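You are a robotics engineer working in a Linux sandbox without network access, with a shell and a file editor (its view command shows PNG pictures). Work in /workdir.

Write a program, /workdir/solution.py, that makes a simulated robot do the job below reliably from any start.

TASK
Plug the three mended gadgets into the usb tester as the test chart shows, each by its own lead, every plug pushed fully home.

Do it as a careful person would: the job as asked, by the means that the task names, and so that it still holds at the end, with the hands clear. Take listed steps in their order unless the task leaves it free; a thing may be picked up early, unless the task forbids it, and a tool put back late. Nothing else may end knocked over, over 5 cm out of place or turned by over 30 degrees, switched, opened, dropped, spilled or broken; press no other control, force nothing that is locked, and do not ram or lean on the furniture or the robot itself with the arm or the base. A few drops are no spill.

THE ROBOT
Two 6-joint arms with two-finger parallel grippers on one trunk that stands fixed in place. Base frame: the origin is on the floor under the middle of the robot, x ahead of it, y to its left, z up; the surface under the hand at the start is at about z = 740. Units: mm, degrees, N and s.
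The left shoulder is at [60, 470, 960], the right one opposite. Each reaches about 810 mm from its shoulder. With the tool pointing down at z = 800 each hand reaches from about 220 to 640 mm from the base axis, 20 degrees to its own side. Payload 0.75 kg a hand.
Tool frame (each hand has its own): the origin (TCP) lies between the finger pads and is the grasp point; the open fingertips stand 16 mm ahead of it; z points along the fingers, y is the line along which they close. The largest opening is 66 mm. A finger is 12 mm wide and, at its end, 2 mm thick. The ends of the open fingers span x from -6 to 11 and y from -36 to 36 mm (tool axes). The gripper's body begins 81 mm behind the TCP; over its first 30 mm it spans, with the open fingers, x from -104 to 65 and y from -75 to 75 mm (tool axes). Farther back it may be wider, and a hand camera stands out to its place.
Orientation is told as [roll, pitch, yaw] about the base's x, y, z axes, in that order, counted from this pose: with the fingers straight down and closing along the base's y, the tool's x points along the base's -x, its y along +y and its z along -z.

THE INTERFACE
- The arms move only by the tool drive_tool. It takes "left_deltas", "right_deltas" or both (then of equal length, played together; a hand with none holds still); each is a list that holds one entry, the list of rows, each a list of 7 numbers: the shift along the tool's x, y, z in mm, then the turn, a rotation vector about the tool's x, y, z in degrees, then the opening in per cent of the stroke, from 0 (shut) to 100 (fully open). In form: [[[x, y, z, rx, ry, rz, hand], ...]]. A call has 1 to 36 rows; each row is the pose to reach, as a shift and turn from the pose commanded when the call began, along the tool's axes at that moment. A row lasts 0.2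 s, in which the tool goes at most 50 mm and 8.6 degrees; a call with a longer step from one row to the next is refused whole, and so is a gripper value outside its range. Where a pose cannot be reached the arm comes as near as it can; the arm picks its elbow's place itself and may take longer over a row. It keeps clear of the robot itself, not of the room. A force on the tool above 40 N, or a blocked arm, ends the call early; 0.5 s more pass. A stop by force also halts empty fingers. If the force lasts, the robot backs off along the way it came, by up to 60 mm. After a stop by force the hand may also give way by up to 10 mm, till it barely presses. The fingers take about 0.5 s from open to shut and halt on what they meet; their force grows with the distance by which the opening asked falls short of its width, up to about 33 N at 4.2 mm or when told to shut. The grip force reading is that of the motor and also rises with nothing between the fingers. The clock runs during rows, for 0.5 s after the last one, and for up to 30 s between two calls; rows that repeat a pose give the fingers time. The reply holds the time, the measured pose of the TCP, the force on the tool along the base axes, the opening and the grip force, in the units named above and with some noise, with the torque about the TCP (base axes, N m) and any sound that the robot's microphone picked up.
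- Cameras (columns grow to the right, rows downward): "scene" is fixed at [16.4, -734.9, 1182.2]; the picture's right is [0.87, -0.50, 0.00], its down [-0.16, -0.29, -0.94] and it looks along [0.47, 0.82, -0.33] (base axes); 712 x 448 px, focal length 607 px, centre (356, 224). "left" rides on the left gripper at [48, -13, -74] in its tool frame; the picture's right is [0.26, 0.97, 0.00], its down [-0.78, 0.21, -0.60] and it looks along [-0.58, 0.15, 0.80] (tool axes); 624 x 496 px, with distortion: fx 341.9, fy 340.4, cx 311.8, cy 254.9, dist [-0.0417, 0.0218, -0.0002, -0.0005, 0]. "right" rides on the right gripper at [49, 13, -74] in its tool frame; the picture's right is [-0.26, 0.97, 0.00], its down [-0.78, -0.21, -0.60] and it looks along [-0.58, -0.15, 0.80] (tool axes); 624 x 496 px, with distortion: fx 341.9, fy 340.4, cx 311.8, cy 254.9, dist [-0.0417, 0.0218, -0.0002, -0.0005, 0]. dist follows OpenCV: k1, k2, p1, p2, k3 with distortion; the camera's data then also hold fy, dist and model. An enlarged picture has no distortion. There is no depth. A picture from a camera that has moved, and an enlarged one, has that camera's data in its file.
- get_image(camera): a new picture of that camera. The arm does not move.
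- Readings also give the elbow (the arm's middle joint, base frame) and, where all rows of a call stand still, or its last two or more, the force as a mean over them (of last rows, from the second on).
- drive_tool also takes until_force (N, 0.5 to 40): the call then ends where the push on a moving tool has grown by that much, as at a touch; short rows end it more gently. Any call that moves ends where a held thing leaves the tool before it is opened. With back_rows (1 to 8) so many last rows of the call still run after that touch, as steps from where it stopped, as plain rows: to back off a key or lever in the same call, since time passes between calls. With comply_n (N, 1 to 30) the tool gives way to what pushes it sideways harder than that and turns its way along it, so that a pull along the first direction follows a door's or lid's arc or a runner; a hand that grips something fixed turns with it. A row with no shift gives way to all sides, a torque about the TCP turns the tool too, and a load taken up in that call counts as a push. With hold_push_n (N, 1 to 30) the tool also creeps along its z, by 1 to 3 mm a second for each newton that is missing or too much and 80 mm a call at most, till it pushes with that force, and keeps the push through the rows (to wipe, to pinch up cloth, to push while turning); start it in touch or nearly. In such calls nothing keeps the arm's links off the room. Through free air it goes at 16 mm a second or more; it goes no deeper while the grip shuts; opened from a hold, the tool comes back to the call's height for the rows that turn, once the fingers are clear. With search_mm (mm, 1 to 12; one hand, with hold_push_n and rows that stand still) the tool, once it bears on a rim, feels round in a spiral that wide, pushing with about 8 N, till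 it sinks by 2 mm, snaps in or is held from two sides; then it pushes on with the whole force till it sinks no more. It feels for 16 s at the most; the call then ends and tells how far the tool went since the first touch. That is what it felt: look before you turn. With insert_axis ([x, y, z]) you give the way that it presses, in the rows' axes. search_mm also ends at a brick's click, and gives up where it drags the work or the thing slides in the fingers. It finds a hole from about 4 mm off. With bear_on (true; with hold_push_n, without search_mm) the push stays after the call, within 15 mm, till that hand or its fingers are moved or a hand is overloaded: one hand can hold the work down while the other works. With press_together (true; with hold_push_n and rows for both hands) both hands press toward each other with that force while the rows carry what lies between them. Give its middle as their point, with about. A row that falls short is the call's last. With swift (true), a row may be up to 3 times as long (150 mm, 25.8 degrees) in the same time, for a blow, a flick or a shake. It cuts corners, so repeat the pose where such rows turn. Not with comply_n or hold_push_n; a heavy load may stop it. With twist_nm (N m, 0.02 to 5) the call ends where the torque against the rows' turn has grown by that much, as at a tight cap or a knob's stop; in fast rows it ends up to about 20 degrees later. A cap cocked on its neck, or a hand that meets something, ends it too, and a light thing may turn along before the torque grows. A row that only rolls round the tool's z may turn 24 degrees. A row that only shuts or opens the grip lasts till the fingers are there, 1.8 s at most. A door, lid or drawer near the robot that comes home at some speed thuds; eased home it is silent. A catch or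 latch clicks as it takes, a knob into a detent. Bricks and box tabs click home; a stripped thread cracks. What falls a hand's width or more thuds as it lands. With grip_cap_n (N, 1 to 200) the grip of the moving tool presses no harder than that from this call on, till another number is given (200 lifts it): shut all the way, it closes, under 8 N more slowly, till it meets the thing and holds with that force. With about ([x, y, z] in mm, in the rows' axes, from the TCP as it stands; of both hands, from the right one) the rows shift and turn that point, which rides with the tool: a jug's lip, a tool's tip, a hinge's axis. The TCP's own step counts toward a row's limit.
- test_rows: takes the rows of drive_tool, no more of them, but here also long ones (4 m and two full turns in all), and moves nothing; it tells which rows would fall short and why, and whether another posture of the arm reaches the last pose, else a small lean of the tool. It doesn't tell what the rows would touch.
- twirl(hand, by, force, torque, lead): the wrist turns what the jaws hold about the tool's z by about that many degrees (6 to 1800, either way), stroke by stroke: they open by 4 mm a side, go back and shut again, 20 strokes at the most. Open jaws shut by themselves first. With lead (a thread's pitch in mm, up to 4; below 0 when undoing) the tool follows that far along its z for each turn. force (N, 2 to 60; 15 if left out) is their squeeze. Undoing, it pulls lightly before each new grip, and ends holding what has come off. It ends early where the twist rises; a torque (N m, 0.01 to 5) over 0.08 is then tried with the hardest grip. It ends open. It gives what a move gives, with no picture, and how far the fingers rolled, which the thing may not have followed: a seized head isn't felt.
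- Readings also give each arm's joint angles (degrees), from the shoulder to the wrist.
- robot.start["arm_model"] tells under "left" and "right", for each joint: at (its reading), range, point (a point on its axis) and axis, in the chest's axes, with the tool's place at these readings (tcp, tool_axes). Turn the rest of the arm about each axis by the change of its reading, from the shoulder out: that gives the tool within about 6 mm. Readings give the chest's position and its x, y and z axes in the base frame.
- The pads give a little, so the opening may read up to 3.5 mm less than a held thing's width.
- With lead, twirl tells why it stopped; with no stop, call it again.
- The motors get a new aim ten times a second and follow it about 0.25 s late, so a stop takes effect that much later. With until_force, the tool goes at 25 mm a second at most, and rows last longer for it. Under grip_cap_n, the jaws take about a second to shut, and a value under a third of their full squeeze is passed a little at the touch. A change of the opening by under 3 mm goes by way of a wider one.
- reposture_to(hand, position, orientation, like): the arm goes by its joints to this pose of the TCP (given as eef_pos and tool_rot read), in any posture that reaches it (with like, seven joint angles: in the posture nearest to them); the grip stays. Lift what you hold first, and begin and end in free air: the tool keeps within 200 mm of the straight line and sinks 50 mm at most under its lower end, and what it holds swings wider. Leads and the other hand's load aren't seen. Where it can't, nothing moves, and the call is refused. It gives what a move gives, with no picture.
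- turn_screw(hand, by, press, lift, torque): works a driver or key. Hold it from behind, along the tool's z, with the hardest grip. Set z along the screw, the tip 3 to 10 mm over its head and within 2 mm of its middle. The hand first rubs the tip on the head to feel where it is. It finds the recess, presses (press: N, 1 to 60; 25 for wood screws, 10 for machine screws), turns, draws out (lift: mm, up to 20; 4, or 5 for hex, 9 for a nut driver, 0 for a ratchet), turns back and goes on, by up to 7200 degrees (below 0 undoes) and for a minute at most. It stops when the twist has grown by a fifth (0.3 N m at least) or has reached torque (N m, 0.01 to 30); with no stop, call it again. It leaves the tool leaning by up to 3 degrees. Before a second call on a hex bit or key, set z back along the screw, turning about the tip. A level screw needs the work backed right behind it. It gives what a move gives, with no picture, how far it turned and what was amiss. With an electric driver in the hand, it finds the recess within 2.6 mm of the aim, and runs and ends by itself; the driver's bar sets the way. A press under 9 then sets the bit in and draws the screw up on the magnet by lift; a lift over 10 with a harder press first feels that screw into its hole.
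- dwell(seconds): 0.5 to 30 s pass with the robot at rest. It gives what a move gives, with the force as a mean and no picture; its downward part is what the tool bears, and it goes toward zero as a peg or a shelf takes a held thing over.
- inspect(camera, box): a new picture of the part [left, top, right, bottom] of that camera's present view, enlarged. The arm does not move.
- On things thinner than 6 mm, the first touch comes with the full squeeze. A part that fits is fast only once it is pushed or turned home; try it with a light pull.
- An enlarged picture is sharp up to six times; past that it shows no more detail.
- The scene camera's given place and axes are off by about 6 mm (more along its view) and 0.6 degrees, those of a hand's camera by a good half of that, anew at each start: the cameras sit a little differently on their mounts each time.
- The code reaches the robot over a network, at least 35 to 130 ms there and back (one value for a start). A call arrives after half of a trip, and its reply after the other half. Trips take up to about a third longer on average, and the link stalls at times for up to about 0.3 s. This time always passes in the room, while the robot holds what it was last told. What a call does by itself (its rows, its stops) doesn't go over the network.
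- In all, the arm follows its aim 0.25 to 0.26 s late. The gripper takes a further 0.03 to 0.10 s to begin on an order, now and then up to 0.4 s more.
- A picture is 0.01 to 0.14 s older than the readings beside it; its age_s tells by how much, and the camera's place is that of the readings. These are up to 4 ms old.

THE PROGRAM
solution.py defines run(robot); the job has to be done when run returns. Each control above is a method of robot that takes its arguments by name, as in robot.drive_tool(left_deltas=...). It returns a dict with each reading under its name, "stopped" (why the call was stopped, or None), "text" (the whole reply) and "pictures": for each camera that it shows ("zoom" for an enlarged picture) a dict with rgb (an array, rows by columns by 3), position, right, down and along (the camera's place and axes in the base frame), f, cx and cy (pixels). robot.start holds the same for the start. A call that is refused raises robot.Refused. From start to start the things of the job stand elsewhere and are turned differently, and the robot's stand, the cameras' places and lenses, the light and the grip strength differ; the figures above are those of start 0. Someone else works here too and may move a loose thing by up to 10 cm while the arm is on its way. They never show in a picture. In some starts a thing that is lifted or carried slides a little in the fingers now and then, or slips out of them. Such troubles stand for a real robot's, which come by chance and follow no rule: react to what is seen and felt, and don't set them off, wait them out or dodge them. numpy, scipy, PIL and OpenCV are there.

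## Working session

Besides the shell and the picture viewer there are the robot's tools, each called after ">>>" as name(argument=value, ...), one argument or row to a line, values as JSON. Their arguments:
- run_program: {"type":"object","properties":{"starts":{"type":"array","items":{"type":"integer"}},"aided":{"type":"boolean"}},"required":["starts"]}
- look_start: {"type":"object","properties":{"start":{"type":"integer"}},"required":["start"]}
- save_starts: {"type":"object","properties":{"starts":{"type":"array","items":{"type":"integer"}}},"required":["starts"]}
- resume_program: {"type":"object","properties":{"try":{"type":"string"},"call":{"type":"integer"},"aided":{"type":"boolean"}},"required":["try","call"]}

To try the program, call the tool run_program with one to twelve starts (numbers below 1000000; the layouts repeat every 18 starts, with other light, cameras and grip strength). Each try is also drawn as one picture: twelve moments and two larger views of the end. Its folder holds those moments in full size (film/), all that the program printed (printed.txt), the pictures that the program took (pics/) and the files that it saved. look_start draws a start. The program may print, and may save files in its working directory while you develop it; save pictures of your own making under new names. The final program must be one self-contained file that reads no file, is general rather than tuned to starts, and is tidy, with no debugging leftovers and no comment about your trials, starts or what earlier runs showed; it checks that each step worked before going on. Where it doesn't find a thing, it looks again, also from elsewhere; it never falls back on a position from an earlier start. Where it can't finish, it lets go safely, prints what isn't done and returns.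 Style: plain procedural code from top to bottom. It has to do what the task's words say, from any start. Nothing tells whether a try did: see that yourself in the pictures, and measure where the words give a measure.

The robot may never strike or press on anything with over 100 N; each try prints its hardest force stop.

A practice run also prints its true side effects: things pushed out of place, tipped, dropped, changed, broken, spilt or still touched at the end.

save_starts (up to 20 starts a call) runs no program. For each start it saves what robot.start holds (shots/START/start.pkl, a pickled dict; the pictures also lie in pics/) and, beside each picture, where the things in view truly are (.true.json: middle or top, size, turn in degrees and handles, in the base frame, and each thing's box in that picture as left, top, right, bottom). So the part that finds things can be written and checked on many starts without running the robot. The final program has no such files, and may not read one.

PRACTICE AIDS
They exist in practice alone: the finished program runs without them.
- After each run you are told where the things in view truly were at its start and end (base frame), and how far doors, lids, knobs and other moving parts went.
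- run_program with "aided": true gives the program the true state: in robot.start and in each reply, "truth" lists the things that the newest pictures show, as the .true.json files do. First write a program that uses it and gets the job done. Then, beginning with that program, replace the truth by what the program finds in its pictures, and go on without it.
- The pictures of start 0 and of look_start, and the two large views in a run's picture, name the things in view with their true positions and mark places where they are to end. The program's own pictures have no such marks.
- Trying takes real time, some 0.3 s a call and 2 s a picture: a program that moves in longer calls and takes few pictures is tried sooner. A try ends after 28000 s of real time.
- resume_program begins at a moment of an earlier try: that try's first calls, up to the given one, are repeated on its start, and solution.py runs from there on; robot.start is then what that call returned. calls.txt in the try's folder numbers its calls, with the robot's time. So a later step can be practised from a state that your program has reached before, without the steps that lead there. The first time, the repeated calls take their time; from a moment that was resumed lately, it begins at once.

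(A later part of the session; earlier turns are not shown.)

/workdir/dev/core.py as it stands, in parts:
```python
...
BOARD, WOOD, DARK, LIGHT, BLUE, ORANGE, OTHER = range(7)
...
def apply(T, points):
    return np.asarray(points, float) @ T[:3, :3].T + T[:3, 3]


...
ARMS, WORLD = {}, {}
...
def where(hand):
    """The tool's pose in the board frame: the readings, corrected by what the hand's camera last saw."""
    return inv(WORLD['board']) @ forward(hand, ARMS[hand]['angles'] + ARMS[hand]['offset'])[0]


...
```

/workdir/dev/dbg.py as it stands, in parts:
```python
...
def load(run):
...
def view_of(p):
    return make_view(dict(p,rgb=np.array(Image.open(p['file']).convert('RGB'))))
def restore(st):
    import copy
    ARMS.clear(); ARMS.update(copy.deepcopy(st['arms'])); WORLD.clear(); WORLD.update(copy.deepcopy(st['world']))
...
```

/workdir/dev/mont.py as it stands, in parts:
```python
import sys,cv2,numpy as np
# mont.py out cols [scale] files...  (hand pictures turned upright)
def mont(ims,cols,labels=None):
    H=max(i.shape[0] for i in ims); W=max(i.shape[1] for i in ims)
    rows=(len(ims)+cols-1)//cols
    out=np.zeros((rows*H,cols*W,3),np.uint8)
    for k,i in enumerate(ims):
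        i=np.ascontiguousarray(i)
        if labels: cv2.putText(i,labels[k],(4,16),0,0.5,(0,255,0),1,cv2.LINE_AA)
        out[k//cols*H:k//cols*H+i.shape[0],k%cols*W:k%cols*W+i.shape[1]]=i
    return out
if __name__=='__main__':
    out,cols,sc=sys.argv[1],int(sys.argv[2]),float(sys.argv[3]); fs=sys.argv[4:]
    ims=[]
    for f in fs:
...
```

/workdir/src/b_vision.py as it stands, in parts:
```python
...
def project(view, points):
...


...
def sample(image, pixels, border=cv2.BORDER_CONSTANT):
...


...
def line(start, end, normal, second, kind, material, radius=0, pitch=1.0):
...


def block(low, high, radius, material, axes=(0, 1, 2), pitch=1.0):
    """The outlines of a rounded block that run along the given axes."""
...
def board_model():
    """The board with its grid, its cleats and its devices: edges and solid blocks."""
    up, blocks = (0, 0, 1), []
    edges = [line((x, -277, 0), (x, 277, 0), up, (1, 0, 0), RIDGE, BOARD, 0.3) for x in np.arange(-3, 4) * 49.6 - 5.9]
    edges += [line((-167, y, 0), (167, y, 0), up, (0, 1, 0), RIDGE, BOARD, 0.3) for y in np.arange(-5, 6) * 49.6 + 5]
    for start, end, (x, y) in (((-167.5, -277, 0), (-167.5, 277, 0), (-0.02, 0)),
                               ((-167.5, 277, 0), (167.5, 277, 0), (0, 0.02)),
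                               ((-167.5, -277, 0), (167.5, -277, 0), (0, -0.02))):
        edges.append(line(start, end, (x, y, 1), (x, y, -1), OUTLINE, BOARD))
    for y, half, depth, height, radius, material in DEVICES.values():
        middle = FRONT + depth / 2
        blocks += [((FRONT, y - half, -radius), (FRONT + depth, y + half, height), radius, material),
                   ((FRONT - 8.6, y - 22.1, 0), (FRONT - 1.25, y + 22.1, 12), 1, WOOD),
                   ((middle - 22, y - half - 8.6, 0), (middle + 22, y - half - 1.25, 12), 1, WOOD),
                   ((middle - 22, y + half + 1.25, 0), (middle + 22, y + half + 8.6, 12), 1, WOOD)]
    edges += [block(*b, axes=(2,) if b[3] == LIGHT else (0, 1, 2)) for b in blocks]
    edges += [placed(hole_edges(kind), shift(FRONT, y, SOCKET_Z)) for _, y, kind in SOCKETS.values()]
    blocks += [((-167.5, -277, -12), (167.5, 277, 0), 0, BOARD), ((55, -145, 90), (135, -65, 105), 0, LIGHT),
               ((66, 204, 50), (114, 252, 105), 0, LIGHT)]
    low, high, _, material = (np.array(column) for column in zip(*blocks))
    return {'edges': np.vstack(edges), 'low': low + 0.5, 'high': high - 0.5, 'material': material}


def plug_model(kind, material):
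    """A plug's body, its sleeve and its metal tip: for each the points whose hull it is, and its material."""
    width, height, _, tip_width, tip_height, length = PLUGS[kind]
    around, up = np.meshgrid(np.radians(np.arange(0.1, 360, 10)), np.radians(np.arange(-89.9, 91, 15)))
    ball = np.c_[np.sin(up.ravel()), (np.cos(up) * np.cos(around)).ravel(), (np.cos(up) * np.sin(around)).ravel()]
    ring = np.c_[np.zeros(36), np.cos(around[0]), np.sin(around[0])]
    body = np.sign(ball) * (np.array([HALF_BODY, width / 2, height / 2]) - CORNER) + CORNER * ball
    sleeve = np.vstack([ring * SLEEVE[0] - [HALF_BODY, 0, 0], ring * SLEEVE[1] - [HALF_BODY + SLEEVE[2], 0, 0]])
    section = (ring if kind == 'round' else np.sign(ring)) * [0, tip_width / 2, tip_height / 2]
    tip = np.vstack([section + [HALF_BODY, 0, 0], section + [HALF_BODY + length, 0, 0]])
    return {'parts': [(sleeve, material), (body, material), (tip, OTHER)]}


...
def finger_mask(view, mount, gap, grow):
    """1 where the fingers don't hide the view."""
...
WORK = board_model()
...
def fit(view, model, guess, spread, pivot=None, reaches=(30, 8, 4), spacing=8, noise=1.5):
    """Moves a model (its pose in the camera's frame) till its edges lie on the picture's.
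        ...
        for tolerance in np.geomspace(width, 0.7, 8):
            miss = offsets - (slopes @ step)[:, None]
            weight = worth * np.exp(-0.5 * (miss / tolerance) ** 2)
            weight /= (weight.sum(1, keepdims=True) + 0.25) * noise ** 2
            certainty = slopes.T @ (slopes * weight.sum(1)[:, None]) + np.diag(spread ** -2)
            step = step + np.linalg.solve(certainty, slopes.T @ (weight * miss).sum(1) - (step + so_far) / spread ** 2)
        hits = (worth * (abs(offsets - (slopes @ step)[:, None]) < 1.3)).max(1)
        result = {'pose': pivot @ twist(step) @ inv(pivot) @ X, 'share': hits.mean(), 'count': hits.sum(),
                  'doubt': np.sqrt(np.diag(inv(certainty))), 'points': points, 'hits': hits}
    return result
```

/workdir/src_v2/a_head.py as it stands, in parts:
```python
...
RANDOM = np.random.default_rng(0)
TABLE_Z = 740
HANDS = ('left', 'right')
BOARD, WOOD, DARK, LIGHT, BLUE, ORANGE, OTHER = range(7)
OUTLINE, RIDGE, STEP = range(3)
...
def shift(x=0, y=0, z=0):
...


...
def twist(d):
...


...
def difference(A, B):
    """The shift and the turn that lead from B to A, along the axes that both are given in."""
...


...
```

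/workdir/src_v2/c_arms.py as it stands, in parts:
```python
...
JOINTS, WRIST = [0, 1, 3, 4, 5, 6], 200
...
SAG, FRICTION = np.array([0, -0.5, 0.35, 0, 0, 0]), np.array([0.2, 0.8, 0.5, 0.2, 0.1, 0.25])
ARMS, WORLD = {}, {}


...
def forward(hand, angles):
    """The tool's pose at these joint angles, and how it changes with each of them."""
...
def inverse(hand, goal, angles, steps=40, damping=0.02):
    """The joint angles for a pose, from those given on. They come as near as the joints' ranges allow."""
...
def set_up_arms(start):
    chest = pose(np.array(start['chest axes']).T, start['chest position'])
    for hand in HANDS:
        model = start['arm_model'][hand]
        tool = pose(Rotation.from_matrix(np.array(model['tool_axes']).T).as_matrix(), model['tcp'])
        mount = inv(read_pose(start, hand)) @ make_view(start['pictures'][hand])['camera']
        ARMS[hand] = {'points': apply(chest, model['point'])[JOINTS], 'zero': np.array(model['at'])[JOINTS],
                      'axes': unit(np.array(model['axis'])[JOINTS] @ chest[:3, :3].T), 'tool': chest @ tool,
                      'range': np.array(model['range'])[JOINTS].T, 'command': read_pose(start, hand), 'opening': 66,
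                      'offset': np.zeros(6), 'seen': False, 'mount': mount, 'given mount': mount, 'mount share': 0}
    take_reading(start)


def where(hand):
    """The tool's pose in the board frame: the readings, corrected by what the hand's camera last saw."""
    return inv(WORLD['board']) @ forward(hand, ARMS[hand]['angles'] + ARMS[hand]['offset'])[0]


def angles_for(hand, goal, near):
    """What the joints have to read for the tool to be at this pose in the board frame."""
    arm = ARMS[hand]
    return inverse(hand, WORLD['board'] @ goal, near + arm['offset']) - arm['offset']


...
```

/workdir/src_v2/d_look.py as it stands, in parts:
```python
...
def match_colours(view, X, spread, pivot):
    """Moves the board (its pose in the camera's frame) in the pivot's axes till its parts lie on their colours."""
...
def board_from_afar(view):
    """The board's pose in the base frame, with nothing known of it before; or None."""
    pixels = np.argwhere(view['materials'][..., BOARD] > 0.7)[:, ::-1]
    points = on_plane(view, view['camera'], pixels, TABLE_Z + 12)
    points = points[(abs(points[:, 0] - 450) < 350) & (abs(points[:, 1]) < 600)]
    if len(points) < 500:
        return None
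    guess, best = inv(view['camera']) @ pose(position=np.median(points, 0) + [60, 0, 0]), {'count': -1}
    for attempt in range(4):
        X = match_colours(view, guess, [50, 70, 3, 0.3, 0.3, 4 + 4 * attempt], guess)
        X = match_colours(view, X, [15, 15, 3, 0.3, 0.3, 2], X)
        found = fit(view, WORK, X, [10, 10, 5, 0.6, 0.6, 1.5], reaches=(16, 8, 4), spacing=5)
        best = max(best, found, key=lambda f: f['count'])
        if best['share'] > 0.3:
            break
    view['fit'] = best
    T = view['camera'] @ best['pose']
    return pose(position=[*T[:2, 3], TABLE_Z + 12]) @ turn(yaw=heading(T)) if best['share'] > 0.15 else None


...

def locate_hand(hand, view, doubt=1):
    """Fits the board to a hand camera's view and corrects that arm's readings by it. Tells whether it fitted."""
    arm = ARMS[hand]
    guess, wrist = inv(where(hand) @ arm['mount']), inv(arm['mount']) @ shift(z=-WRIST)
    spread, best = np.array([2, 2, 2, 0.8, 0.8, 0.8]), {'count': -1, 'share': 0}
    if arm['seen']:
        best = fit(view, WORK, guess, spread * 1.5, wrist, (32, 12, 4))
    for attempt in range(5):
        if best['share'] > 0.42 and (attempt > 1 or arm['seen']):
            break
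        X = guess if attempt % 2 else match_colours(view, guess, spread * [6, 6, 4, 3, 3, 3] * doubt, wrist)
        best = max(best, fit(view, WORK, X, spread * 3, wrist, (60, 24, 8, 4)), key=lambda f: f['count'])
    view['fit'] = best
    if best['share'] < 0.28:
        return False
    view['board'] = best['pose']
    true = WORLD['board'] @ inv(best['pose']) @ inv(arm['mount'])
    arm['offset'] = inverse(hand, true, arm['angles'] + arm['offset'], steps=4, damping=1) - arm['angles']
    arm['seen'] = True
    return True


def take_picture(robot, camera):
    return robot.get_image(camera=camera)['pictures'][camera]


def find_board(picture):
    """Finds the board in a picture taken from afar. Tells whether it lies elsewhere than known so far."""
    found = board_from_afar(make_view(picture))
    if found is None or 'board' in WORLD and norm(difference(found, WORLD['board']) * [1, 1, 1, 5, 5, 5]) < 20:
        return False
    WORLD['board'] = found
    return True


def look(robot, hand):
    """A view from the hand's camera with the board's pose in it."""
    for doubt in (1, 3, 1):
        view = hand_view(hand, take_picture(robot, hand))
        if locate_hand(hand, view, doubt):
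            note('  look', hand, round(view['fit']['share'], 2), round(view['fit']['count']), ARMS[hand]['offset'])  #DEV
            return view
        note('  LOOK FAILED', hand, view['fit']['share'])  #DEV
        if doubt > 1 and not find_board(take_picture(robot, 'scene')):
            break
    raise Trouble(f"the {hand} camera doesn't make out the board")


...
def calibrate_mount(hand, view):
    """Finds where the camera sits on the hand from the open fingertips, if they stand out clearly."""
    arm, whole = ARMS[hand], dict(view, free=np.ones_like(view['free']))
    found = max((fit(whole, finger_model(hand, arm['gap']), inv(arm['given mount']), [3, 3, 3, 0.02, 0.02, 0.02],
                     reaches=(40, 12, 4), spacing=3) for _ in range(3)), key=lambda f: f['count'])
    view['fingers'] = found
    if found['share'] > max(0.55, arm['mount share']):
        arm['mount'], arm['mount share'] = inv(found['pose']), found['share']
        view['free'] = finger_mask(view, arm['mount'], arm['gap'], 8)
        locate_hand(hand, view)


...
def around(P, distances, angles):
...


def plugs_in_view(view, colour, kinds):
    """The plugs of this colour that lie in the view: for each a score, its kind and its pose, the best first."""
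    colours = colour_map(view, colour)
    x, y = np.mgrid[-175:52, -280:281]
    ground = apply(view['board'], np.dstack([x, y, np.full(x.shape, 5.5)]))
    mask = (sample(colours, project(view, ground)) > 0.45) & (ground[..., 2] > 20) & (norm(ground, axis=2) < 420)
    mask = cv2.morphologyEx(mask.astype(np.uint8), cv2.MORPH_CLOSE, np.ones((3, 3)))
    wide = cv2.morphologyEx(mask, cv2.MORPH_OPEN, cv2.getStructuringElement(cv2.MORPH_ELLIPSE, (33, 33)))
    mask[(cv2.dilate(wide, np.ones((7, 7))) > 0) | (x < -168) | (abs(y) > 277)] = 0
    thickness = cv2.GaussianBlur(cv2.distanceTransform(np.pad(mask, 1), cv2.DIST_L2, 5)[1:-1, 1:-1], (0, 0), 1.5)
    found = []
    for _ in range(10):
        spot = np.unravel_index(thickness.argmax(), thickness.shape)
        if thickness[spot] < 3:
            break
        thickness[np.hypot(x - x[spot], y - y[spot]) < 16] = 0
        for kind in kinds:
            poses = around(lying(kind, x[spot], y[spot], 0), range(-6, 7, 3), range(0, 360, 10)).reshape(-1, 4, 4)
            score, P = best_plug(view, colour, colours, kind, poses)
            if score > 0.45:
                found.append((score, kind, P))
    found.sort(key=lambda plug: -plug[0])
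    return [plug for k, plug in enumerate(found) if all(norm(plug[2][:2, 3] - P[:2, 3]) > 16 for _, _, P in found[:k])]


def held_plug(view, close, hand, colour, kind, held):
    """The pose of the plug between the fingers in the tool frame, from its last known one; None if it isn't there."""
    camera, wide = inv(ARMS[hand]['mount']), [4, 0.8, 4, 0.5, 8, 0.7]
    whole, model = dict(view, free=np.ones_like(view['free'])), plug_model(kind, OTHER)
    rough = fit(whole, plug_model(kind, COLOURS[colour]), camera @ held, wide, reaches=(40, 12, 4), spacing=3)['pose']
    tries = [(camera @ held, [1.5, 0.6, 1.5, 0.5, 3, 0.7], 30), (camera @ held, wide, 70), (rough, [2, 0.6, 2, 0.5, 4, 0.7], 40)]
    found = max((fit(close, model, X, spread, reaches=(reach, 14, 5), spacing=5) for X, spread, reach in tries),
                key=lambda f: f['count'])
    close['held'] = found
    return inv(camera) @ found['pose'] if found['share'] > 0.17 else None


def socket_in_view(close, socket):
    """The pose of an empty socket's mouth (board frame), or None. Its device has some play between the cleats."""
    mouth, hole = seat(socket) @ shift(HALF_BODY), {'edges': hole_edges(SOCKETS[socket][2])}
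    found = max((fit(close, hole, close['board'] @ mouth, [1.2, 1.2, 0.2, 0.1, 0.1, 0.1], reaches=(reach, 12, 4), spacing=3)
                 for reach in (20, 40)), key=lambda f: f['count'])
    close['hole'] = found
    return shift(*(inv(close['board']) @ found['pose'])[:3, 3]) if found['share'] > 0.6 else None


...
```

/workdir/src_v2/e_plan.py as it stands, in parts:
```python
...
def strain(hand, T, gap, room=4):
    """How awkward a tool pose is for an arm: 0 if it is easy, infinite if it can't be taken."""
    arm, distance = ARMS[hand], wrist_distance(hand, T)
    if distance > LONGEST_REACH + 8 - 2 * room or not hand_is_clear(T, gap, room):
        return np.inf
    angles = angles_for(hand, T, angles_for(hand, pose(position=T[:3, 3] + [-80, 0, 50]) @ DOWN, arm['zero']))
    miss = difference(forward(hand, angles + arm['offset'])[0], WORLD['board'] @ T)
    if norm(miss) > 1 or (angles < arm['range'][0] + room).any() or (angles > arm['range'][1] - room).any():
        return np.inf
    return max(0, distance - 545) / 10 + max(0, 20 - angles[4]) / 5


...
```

View /workdir/v/a.png

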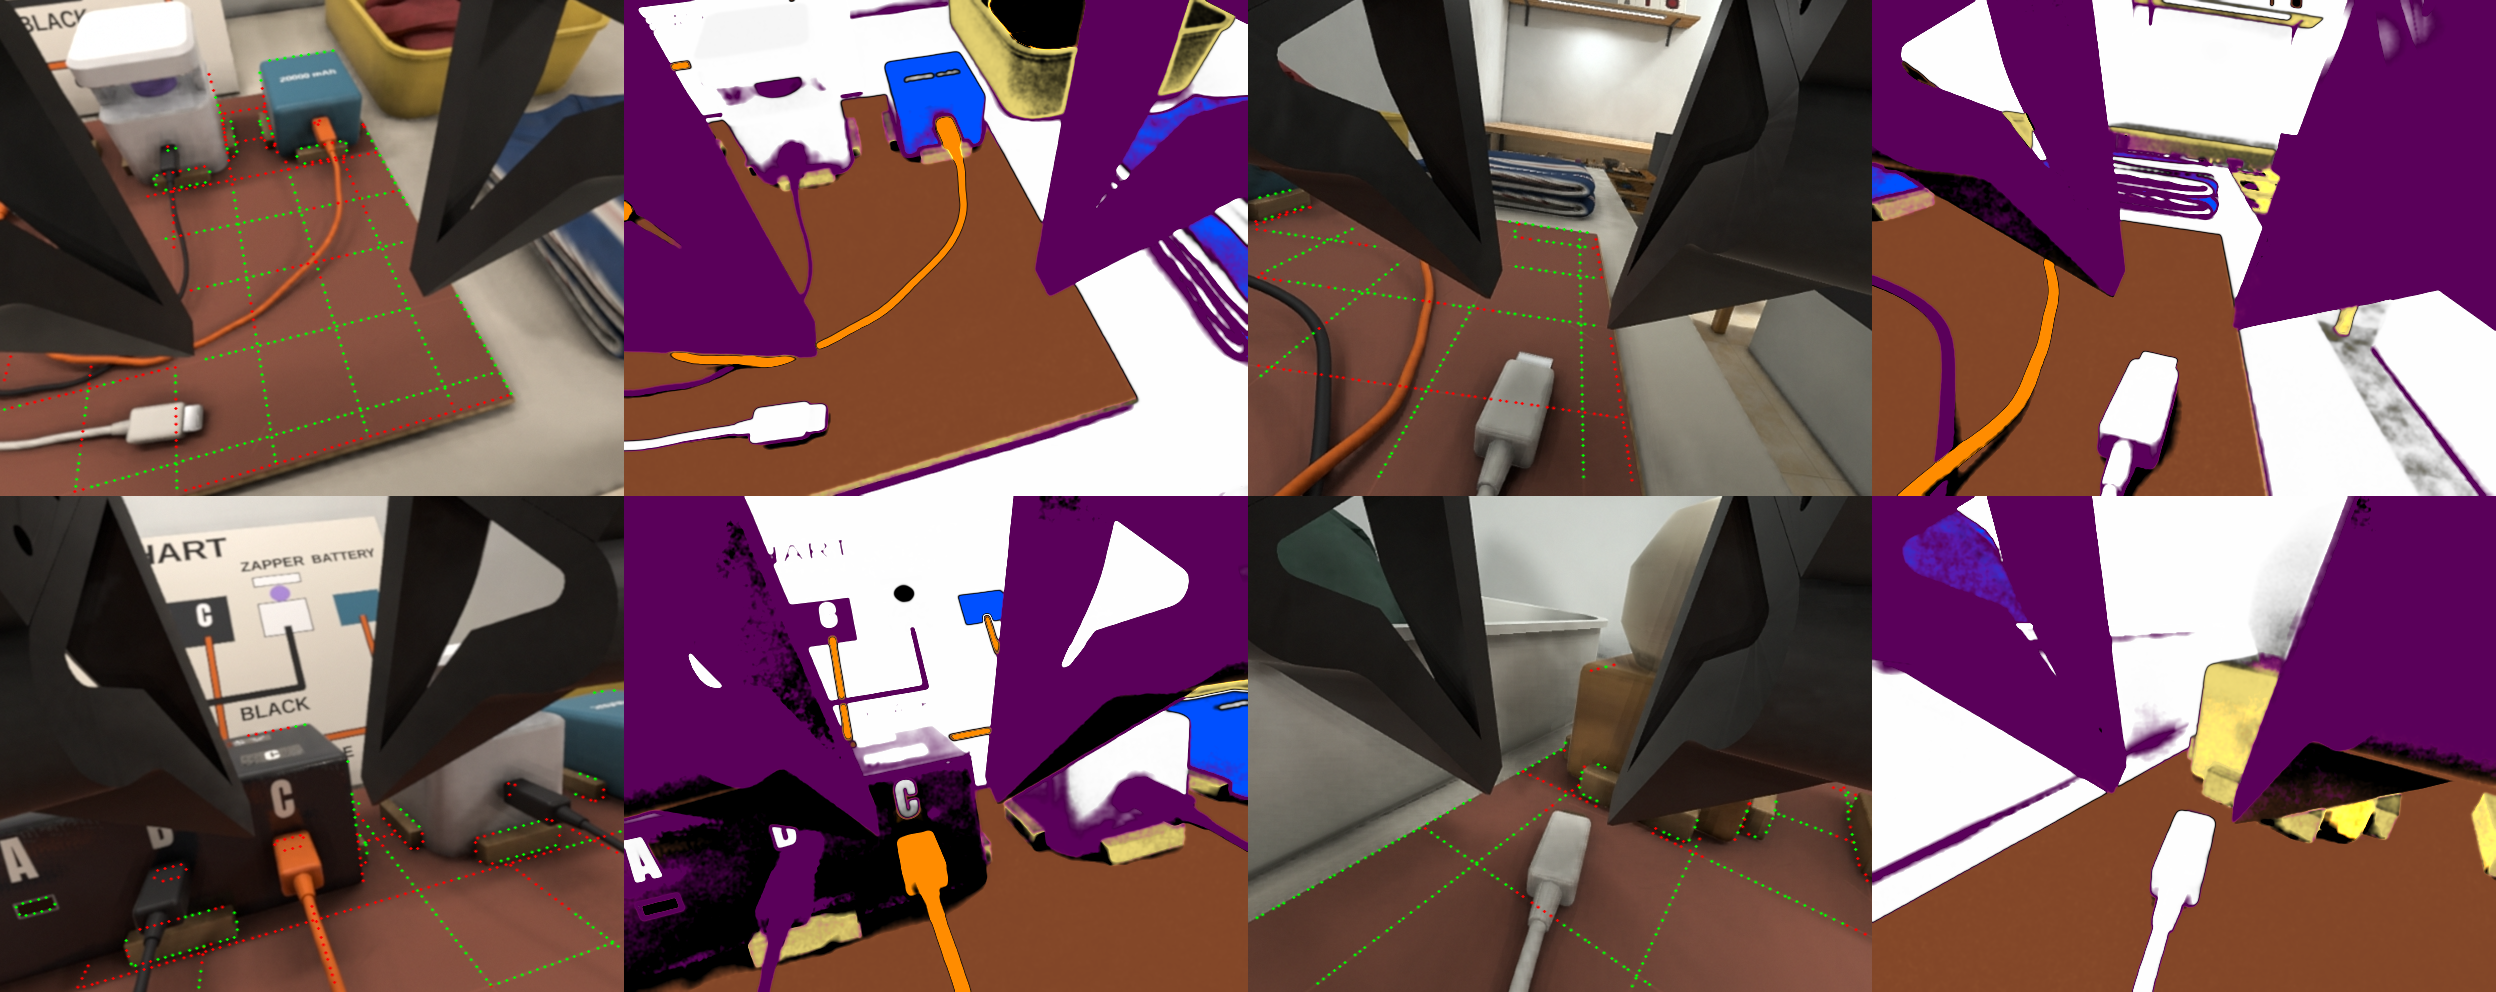

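```bash
cd /workdir && cat > dev/x5.py <<'EOF'
from dbg import *
import os
x,y=np.mgrid[-185:60:.25,-295:295:.25]
S=np.zeros(x.shape+(3,)); W=np.zeros(x.shape)
for run in ['011_start7','011_start8','011_start9','011_start10','011_start11','011_start12','011_start13','011_start15','012_start16','012_start18','012_start20','012_start21']:
    try: st,log=load(run)
    except Exception as e: print(run,'no pics'); continue
    for n in range(len(log)-1):
        name,kw,r,s=log[n]
        if name!='get_image' or kw['camera']=='scene' or 'board' not in s['world']: continue
        hand=kw['camera']; restore(log[n+1][3]); a=ARMS[hand]
        if a['opening']==0: continue
        v=view_of(r['pictures'][hand]); free=finger_mask(v,a['mount'],a['gap'],12); X=inv(where(hand)@a['mount'])
        g=apply(X,np.dstack([x,y,0*x])); u=project(v,g); d=norm(g,axis=2); eye=inv(X)[:3,3]
        w=sample(free,u)*(g[...,2]>20)*(eye[2]/d)**2*(150/d)**2*(d<300)
        L=v['log']; br=v['materials'][...,BOARD]>.7
        if br.sum()<1000: continue
        S+=w[...,None]*(sample(L,u)-np.median(L[br],0)); W+=w
M=S/np.maximum(W,1e-6)[...,None]; np.savez('/tmp/ortho.npz',M=M,W=W)
EOF
time python3 dev/x5.py; cat > dev/x6.py <<'EOF'
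from dbg import *
D=np.load('/tmp/ortho.npz'); M,W=D['M'],D['W']; x,y=np.mgrid[-185:60:.25,-295:295:.25]
g=M.mean(2).astype(np.float32); hp=g-cv2.GaussianBlur(g,(0,0),12)
im=np.vstack([np.clip(128+hp*2500,0,255)[::-1,::-1]]).astype(np.uint8); cv2.imwrite('v/a.png',im)
px=np.median(hp[:,(abs(y[0])<265)],axis=1); py=np.median(hp[(x[:,0]>-160)&(x[:,0]<30)],axis=0)
from scipy.signal import find_peaks
for p,c in ((px,x[:,0]),(py,y[0])):
    k=find_peaks(p,height=.006,distance=20)[0]; print([(round(c[i]+.25*.5*(p[i-1]-p[i+1])/(p[i-1]-2*p[i]+p[i+1]),2),round(p[i],3)) for i in k])
red=(M[...,0]-M[...,1])
for y0 in (-200,-100,0,100,200):
    r=np.median(red[:,abs(y[0]-y0)<40],axis=1); l=np.median(g[:,abs(y[0]-y0)<40],axis=1); print(y0,[ (x[i,0],round(r[i],2),round(l[i],2)) for i in range(56,84,3)])
for s in (-1,1):
    r=np.median(red[abs(x[:,0]+60)<80],axis=0); l=np.median(g[abs(x[:,0]+60)<80],axis=0); print([(y[0,i],round(r[i],2),round(l[i],2)) for i in np.flatnonzero(abs(y[0]-s*277)<2.1)[::2]])
EOF
python3 dev/x6.py | sed 's/np.float[0-9]*//g'
```

```text
[((-184.69), (0.012)), ((-176.94), (0.077)), ((-170.43), (0.123)), ((-154.65), (0.04)), ((-139.01), (0.04)), ((-105.08), (0.039)), ((-98.16), (0.006)), ((-91.22), (0.006)), ((-80.92), (0.007)), ((-55.52), (0.035)), ((-46.68), (0.014)), ((-39.27), (0.009)), ((-26.96), (0.007)), ((-5.89), (0.032)), ((43.59), (0.017)), ((54.06), (0.012))]
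[((-288.76), (0.007)), ((-278.93), (0.132)), ((-243.05), (0.018)), ((-193.38), (0.04)), ((-143.9), (0.025)), ((-134.87), (0.007)), ((-119.35), (0.007)), ((-113.66), (0.007)), ((-103.8), (0.011)), ((-94.09), (0.032)), ((-85.76), (0.009)), ((-80.48), (0.007)), ((-71.78), (0.008)), ((-44.7), (0.031)), ((-20.55), (0.007)), ((-9.78), (0.009)), ((-4.73), (0.006)), ((5.09), (0.03)), ((10.03), (0.008)), ((16.55), (0.008)), ((30.54), (0.007)), ((35.75), (0.008)), ((46.94), (0.008)), ((54.57), (0.04)), ((78.07), (0.011)), ((82.97), (0.015)), ((96.49), (0.011)), ((104.2), (0.024)), ((113.22), (0.01)), ((128.56), (0.007)), ((153.85), (0.039)), ((203.37), (0.024)), ((231.01), (0.011)), ((253.11), (0.025)), ((279.19), (0.06)), ((284.3), (0.031)), ((290.1), (0.012))]
-200 [((-171.0), (-0.29), (0.19)), ((-170.25), (-0.27), (0.22)), ((-169.5), (-0.19), (0.1)), ((-168.75), (-0.07), (-0.01)), ((-168.0), (-0.02), (-0.03)), ((-167.25), (-0.01), (-0.04)), ((-166.5), (-0.01), (-0.04)), ((-165.75), (-0.0), (-0.04)), ((-165.0), (-0.0), (-0.04)), ((-164.25), (-0.0), (-0.04))]
-100 [((-171.0), (-0.3), (0.17)), ((-170.25), (-0.27), (0.16)), ((-169.5), (-0.17), (0.01)), ((-168.75), (-0.04), (-0.1)), ((-168.0), (-0.01), (-0.09)), ((-167.25), (-0.0), (-0.06)), ((-166.5), (-0.0), (-0.05)), ((-165.75), (-0.0), (-0.05)), ((-165.0), (-0.0), (-0.05)), ((-164.25), (-0.0), (-0.05))]
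0 [((-171.0), (-0.27), (0.06)), ((-170.25), (-0.22), (0.04)), ((-169.5), (-0.12), (-0.11)), ((-168.75), (-0.03), (-0.13)), ((-168.0), (-0.01), (-0.11)), ((-167.25), (-0.0), (-0.11)), ((-166.5), (-0.0), (-0.11)), ((-165.75), (-0.0), (-0.12)), ((-165.0), (-0.0), (-0.12)), ((-164.25), (-0.0), (-0.11))]
100 [((-171.0), (-0.25), (0.0)), ((-170.25), (-0.22), (0.0)), ((-169.5), (-0.12), (0.0)), ((-168.75), (-0.04), (-0.14)), ((-168.0), (-0.01), (-0.09)), ((-167.25), (-0.0), (-0.14)), ((-166.5), (-0.0), (-0.13)), ((-165.75), (-0.0), (-0.12)), ((-165.0), (-0.0), (-0.11)), ((-164.25), (-0.0), (-0.12))]
200 [((-171.0), (-0.32), (0.2)), ((-170.25), (-0.29), (0.16)), ((-169.5), (-0.18), (0.0)), ((-168.75), (-0.04), (-0.17)), ((-168.0), (-0.01), (-0.17)), ((-167.25), (-0.01), (-0.17)), ((-166.5), (-0.01), (-0.16)), ((-165.75), (-0.01), (-0.16)), ((-165.0), (-0.01), (-0.16)), ((-164.25), (-0.01), (-0.16))]
[((-279.0), (-0.34), (0.5)), ((-278.5), (-0.31), (0.46)), ((-278.0), (-0.25), (0.37)), ((-277.5), (-0.17), (0.22)), ((-277.0), (-0.09), (0.1)), ((-276.5), (-0.04), (0.03)), ((-276.0), (-0.02), (0.02)), ((-275.5), (-0.01), (0.02)), ((-275.0), (-0.0), (0.02))]
[((275.0), (-0.01), (-0.04)), ((275.5), (-0.01), (-0.04)), ((276.0), (-0.02), (-0.04)), ((276.5), (-0.04), (-0.04)), ((277.0), (-0.08), (-0.02)), ((277.5), (-0.15), (0.05)), ((278.0), (-0.23), (0.14)), ((278.5), (-0.29), (0.21)), ((279.0), (-0.33), (0.26))]
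real	5m50.150s
user	4m3.226s
sys	2m5.133s
```

View /workdir/v/a.png

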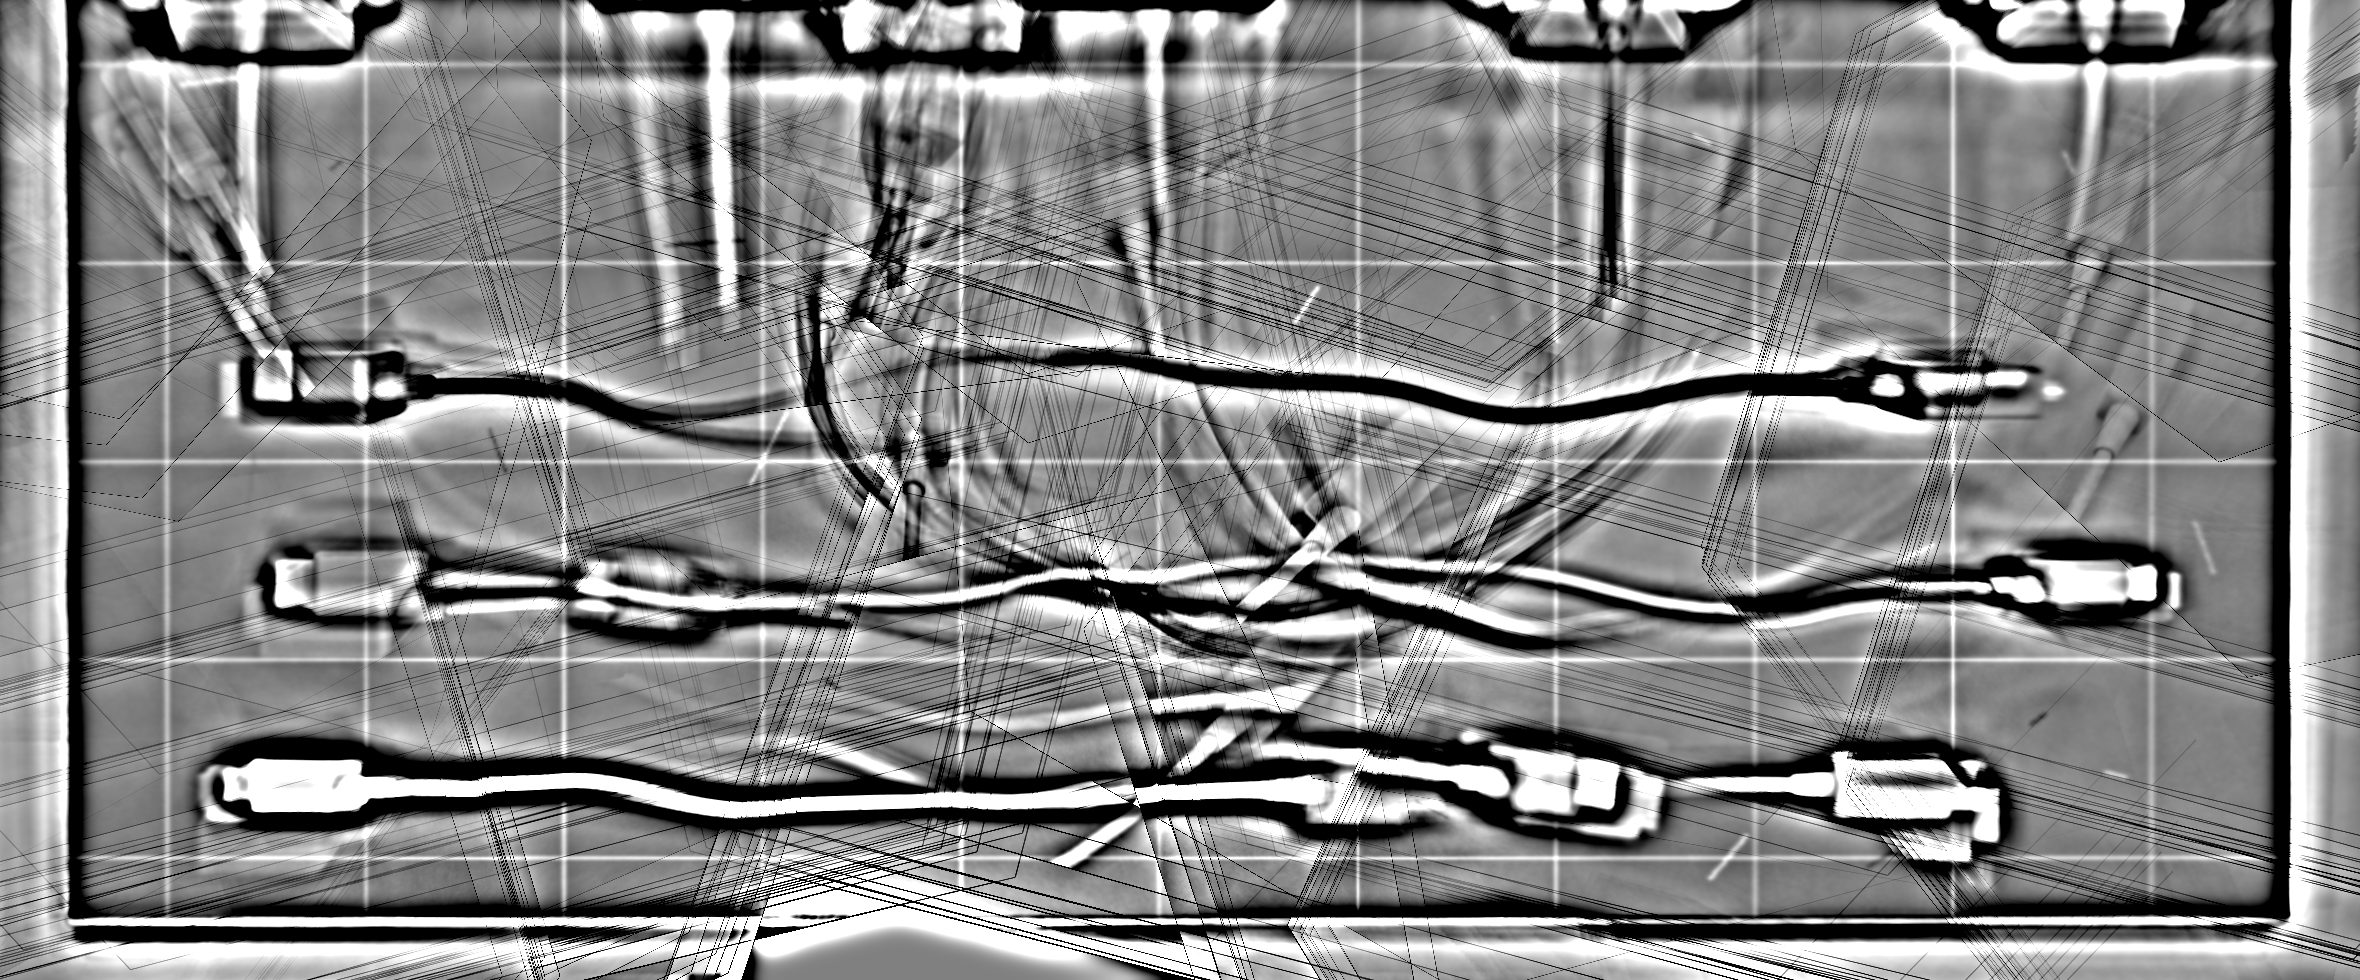

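```bash
cd /workdir && python3 - <<'EOF'
def sub(p,old,new,count=1):
    s=open(p).read(); assert old in s,(p,old); open(p,'w').write(s.replace(old,new) if count==0 else s.replace(old,new,count))
p='src/b_vision.py'
sub(p,'''    up, blocks = (0, 0, 1), []
    edges = [line((x, -277, 0), (x, 277, 0), up, (1, 0, 0), RIDGE, BOARD, 0.3) for x in np.arange(-3, 4) * 49.6 - 5.9]
    edges += [line((-167, y, 0), (167, y, 0), up, (0, 1, 0), RIDGE, BOARD, 0.3) for y in np.arange(-5, 6) * 49.6 + 5]
    for start, end, (x, y) in (((-167.5, -277, 0), (-167.5, 277, 0), (-0.02, 0)),
                               ((-167.5, 277, 0), (167.5, 277, 0), (0, 0.02)),
                               ((-167.5, -277, 0), (167.5, -277, 0), (0, -0.02))):
        edges.append(line(start, end, (x, y, 1), (x, y, -1), OUTLINE, BOARD))
''','''    (a, b), up, blocks = HALF_BOARD, (0, 0, 1), []
    edges = [line((x, -b, 0), (x, b, 0), up, (1, 0, 0), RIDGE, BOARD, 0.3) for x in np.arange(-3, 4) * GRID - 5.9]
    edges += [line((-a, y, 0), (a, y, 0), up, (0, 1, 0), RIDGE, BOARD, 0.3) for y in np.arange(-5, 6) * GRID + 5]
    for start, end, (x, y) in (((-a, -b, 0), (-a, b, 0), (-0.02, 0)), ((-a, b, 0), (a, b, 0), (0, 0.02)),
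                               ((-a, -b, 0), (a, -b, 0), (0, -0.02))):
        edges.append(line(start, end, (x, y, 1), (x, y, -1), OUTLINE, BOARD))
''')
sub(p,'''    edges += [block(*b, axes=(2,) if b[3] == LIGHT else (0, 1, 2)) for b in blocks]
''','''    edges += [block(*solid, axes=(2,) if solid[3] == LIGHT else (0, 1, 2)) for solid in blocks]
''')
sub(p,'''    blocks += [((-167.5, -277, -12), (167.5, 277, 0), 0, BOARD), ((55, -145, 90), (135, -65, 105), 0, LIGHT),
''','''    blocks += [((-a, -b, -12), (a, b, 0), 0, BOARD), ((55, -145, 90), (135, -65, 105), 0, LIGHT),
''')
sub(p,'''    around, up = np.meshgrid(np.radians(np.arange(0.1, 360, 10)), np.radians(np.arange(-89.9, 91, 15)))
    ball = np.c_[np.sin(up.ravel()), (np.cos(up) * np.cos(around)).ravel(), (np.cos(up) * np.sin(around)).ravel()]
    ring = np.c_[np.zeros(36), np.cos(around[0]), np.sin(around[0])]
''','''    about, up = np.meshgrid(np.radians(np.arange(0.1, 360, 10)), np.radians(np.arange(-89.9, 91, 15)))
    ball = np.c_[np.sin(up.ravel()), (np.cos(up) * np.cos(about)).ravel(), (np.cos(up) * np.sin(about)).ravel()]
    ring = np.c_[np.zeros(36), np.cos(about[0]), np.sin(about[0])]
''')
sub('src/a_head.py','''TABLE_Z = 740
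''','''TABLE_Z, HALF_BOARD, GRID = 740, (169.5, 277.6), 49.6
''')
p='src/c_arms.py'
sub(p,'''ARMS, WORLD = {}, {}
''','''# An arm's errors are those of its six joint readings and six of the board's pose: how large they may be at first, and
# how much they may change from one look to the next.
ERRORS = np.array([1, 0.4, 0.4, 3, 2, 2.5, 7, 7, 1, 0.15, 0.15, 0.4])
DRIFT = np.array([0.02, 0.02, 0.02, 0.02, 0.02, 0.02, 1, 1, 0.6, 0.1, 0.1, 0.1])
ARMS, WORLD = {}, {}
''')
sub(p,'''                      'offset': np.zeros(6), 'seen': False, 'mount': mount, 'given mount': mount, 'mount share': 0}
''','''                      'mount': mount, 'given mount': mount, 'mount share': 0}
''')
sub(p,'''def where(hand):
    """The tool's pose in the board frame: the readings, corrected by what the hand's camera last saw."""
    return inv(WORLD['board']) @ forward(hand, ARMS[hand]['angles'] + ARMS[hand]['offset'])[0]


def angles_for(hand, goal, near):
    """What the joints have to read for the tool to be at this pose in the board frame."""
    arm = ARMS[hand]
    return inverse(hand, WORLD['board'] @ goal, near + arm['offset']) - arm['offset']
''','''def tool_at(hand, angles, errors):
    return inv(WORLD['board'] @ twist(errors[6:])) @ forward(hand, angles + errors[:6])[0]


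def where(hand):
    """The tool's pose in the board frame: the readings, corrected by what the hand's camera has seen."""
    return tool_at(hand, ARMS[hand]['angles'], ARMS[hand]['errors'])


def correct(hand, seen):
    """Changes an arm's errors, by a Kalman step, so that they put the tool where it was seen."""
    arm = ARMS[hand]
    errors, doubt = arm['errors'], arm['doubt'] + np.diag(DRIFT ** 2)
    for _ in range(2):
        T = tool_at(hand, arm['angles'], errors)
        slopes = np.array([difference(tool_at(hand, arm['angles'], errors + d), T) for d in np.eye(12) / 100]).T * 100
        gain = doubt @ slopes.T @ inv(slopes @ doubt @ slopes.T + 0.0005 * np.eye(6))
        errors = arm['errors'] + gain @ (difference(seen, T) + slopes @ (errors - arm['errors']))
    arm.update(errors=errors, doubt=doubt - gain @ slopes @ doubt, seen=True)


def angles_for(hand, goal, near):
    """What the joints have to read for the tool to be at this pose in the board frame."""
    joints, board = np.split(ARMS[hand]['errors'], 2)
    return inverse(hand, WORLD['board'] @ twist(board) @ goal, near + joints) - joints
''')
p='src/e_plan.py'
sub(p,'''    miss = difference(forward(hand, angles + arm['offset'])[0], WORLD['board'] @ T)
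''','''    miss = difference(tool_at(hand, angles, arm['errors']), T)
''')
p='src/d_look.py'
sub(p,'''def locate_hand(hand, view, doubt=1):
    """Fits the board to a hand camera's view and corrects that arm's readings by it. Tells whether it fitted."""
    arm = ARMS[hand]
    guess, wrist = inv(where(hand) @ arm['mount']), inv(arm['mount']) @ shift(z=-WRIST)
    spread, best = np.array([2, 2, 2, 0.8, 0.8, 0.8]), {'count': -1, 'share': 0}
    if arm['seen']:
        best = fit(view, WORK, guess, spread * 1.5, wrist, (32, 12, 4))
    for attempt in range(5):
        if best['share'] > 0.42 and (attempt > 1 or arm['seen']):
            break
        X = guess if attempt % 2 else match_colours(view, guess, spread * [6, 6, 4, 3, 3, 3] * doubt, wrist)
        best = max(best, fit(view, WORK, X, spread * 3, wrist, (60, 24, 8, 4)), key=lambda f: f['count'])
    view['fit'] = best
    if best['share'] < 0.28:
        return False
    view['board'] = best['pose']
    true = WORLD['board'] @ inv(best['pose']) @ inv(arm['mount'])
    arm['offset'] = inverse(hand, true, arm['angles'] + arm['offset'], steps=4, damping=1) - arm['angles']
    arm['seen'] = True
    return True
''','''def locate_hand(hand, view, doubt=1):
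    """Fits the board to a hand camera's view and corrects that arm's readings by it. Tells whether it fitted.

    The grid repeats itself, so a fit counts for less the farther it puts the tool from where it was thought to be.
    """
    arm, thought = ARMS[hand], where(hand)
    guess, wrist = inv(thought @ arm['mount']), inv(arm['mount']) @ shift(z=-WRIST)
    spread, far = np.array([2, 2, 2, 0.8, 0.8, 0.8]), doubt * (25 if arm['seen'] else 60)

    def jump(found):
        return norm(difference(inv(arm['mount'] @ found['pose']), thought)[:3]) / far

    best = fit(view, WORK, guess, spread * 1.5, wrist, (32, 12, 4))
    for attempt in range(5):
        if best['share'] > 0.42 and jump(best) < 0.6 and (attempt > 1 or arm['seen']):
            break
        X = guess if attempt % 2 else match_colours(view, guess, spread * [6, 6, 4, 3, 3, 3] * doubt, wrist)
        best = max(best, fit(view, WORK, X, spread * 3, wrist, (60, 24, 8, 4)),
                   key=lambda found: found['count'] / (1 + jump(found) ** 2))
    view['fit'] = dict(best, jump=jump(best) * far)  #DEV
    if best['share'] < 0.22 or best['count'] < 40 or jump(best) > 1:
        return False
    view['board'] = best['pose']
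    correct(hand, inv(arm['mount'] @ best['pose']))
    return True
''')
sub(p,'''    WORLD['board'] = found
    return True
''','''    WORLD['board'] = found
    for arm in ARMS.values():
        arm.update(errors=np.zeros(12), doubt=np.diag(ERRORS ** 2), seen=False)
    return True
''')
sub(p,'''round(view['fit']['count']), ARMS[hand]['offset'])  #DEV''','''round(view['fit']['count']), 'jump', round(view['fit']['jump'], 1))  #DEV''')
sub(p,'''    view['fit'] = best
    T = view''','''    view['fit'] = best  #DEV
    T = view''')
sub(p,'''    view['fingers'] = found
''','''    view['fingers'] = found  #DEV
''')
sub(p,'''    close['held'] = found
''','''    close['held'] = found  #DEV
''')
sub(p,'''    close['hole'] = found
''','''    close['hole'] = found  #DEV
''')
sub(p,'''(x < -168) | (abs(y) > 277)] = 0''','''(x < -HALF_BOARD[0]) | (abs(y) > HALF_BOARD[1])] = 0''')
sub('src/b_vision.py',''''doubt': np.sqrt(np.diag(inv(certainty))), 'points': points, 'hits': hits}
''',''''doubt': np.sqrt(np.diag(inv(certainty)))}
        result.update(points=points, hits=hits)  #DEV
''')
EOF
grep -n "'doubt'\]" src/*.py; grep -n "offset'\]" src/*.py; cat dev/u6.py dev/u7.py dev/u8.py
```

```text
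src/c_arms.py:78:    errors, doubt = arm['errors'], arm['doubt'] + np.diag(DRIFT ** 2)
from dbg import *
ims=[]
for i in range(18):
    st=pickle.load(open(f'shots/{i}/start.pkl','rb'))
    B=truth_board(json.load(open(f'shots/{i}/pics/000_scene.true.json'))['things'])
    v=make_view(st['pictures']['scene']); t=time.time(); T=board_from_afar(v); f=v['fit']
    print(i,None if T is None else difference(T,B)[[0,1,5]],difference(v['camera']@f['pose'],B),round(f['share'],2),round(f['count']),round(time.time()-t,1))
    ims.append(show(v,f))
pickle.dump(ims,open('/tmp/ims.pkl','wb'))
from dbg import *
TR={'white':[('small',-135,215,90),('usb',-135,-176,-90)],'orange':[('usb',-85,202,90),('small',-85,-221,-90)],'black':[('usb',-35,206,90),('round',-35,-187,-90)]}
for i in map(int,sys.argv[1:]):
    st=pickle.load(open(f'shots/{i}/start.pkl','rb')); set_up_arms(st)
    WORLD['board']=board_from_afar(make_view(st['pictures']['scene']))
    for h in HANDS:
        t=time.time(); v=hand_view(h,st['pictures'][h]); ok=locate_hand(h,v); f=v['fit']; t1=time.time()-t
        o=[]
        if ok:
          for c in TR:
            for s,k,P in plugs_in_view(v,c,[x[0] for x in TR[c]]):
                m=min(TR[c],key=lambda x:norm(P[:2,3]-x[1:3])); e=norm(P[:2,3]-m[1:3]); a=(heading(P)-m[3]+180)%360-180
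                o.append(f'{c[0]}{k[0]}{s:.2f}'+('' if e<4 and abs(a)<10 and k==m[0] else f'!{P[0,3]:.0f},{P[1,3]:.0f},{heading(P):.0f}'))
        print(i,h[0],round(f['share'],2),round(f['count']),ARMS[h]['offset'].round(0),round(t1,1),round(time.time()-t,1),*o)
from dbg import *
J=[('port B',-35,206,90),('zapper',-35,-187,-90),('port C',-85,133,90),('battery',-85,-221,-90),('port A',-130,-90,-90),('night light',-135,215,90)]
for i in range(18):
    st=pickle.load(open(f'shots/{i}/start.pkl','rb')); set_up_arms(st)
    WORLD['board']=truth_board(json.load(open(f'shots/{i}/pics/000_scene.true.json'))['things']); o=[]; t=time.time()
    for s,x,y,yaw in J:
        P=lying(SOCKETS[s][2],x,y,yaw); d=direct_grasp(s,P)
        if d: h,G=d; q=angles_for(h,seat(s)@G,ARMS[h]['zero']); o.append(f"{h[0]} p{np.degrees(np.arccos(-G[2,2])):.0f} {wrist_distance(h,P@G):.0f}/{wrist_distance(h,seat(s)@G):.0f} j5 {q[4]:.0f}".ljust(21))
        else:
            WORLD['plugs']={}; v={'board':shift(z=100),'free':np.zeros((9,9),np.float32),'materials':np.zeros((9,9,7),np.float32),'centre':np.zeros(2),'f':1}
            r=relay(v,'white',s,P); o.append(('RELAY '+(r[0][0]+str(r[2][:2,3].astype(int))+f'{heading(r[2]):.0f}' if r else 'none')).ljust(21))
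    print(i,*o,round(time.time()-t,1))
```

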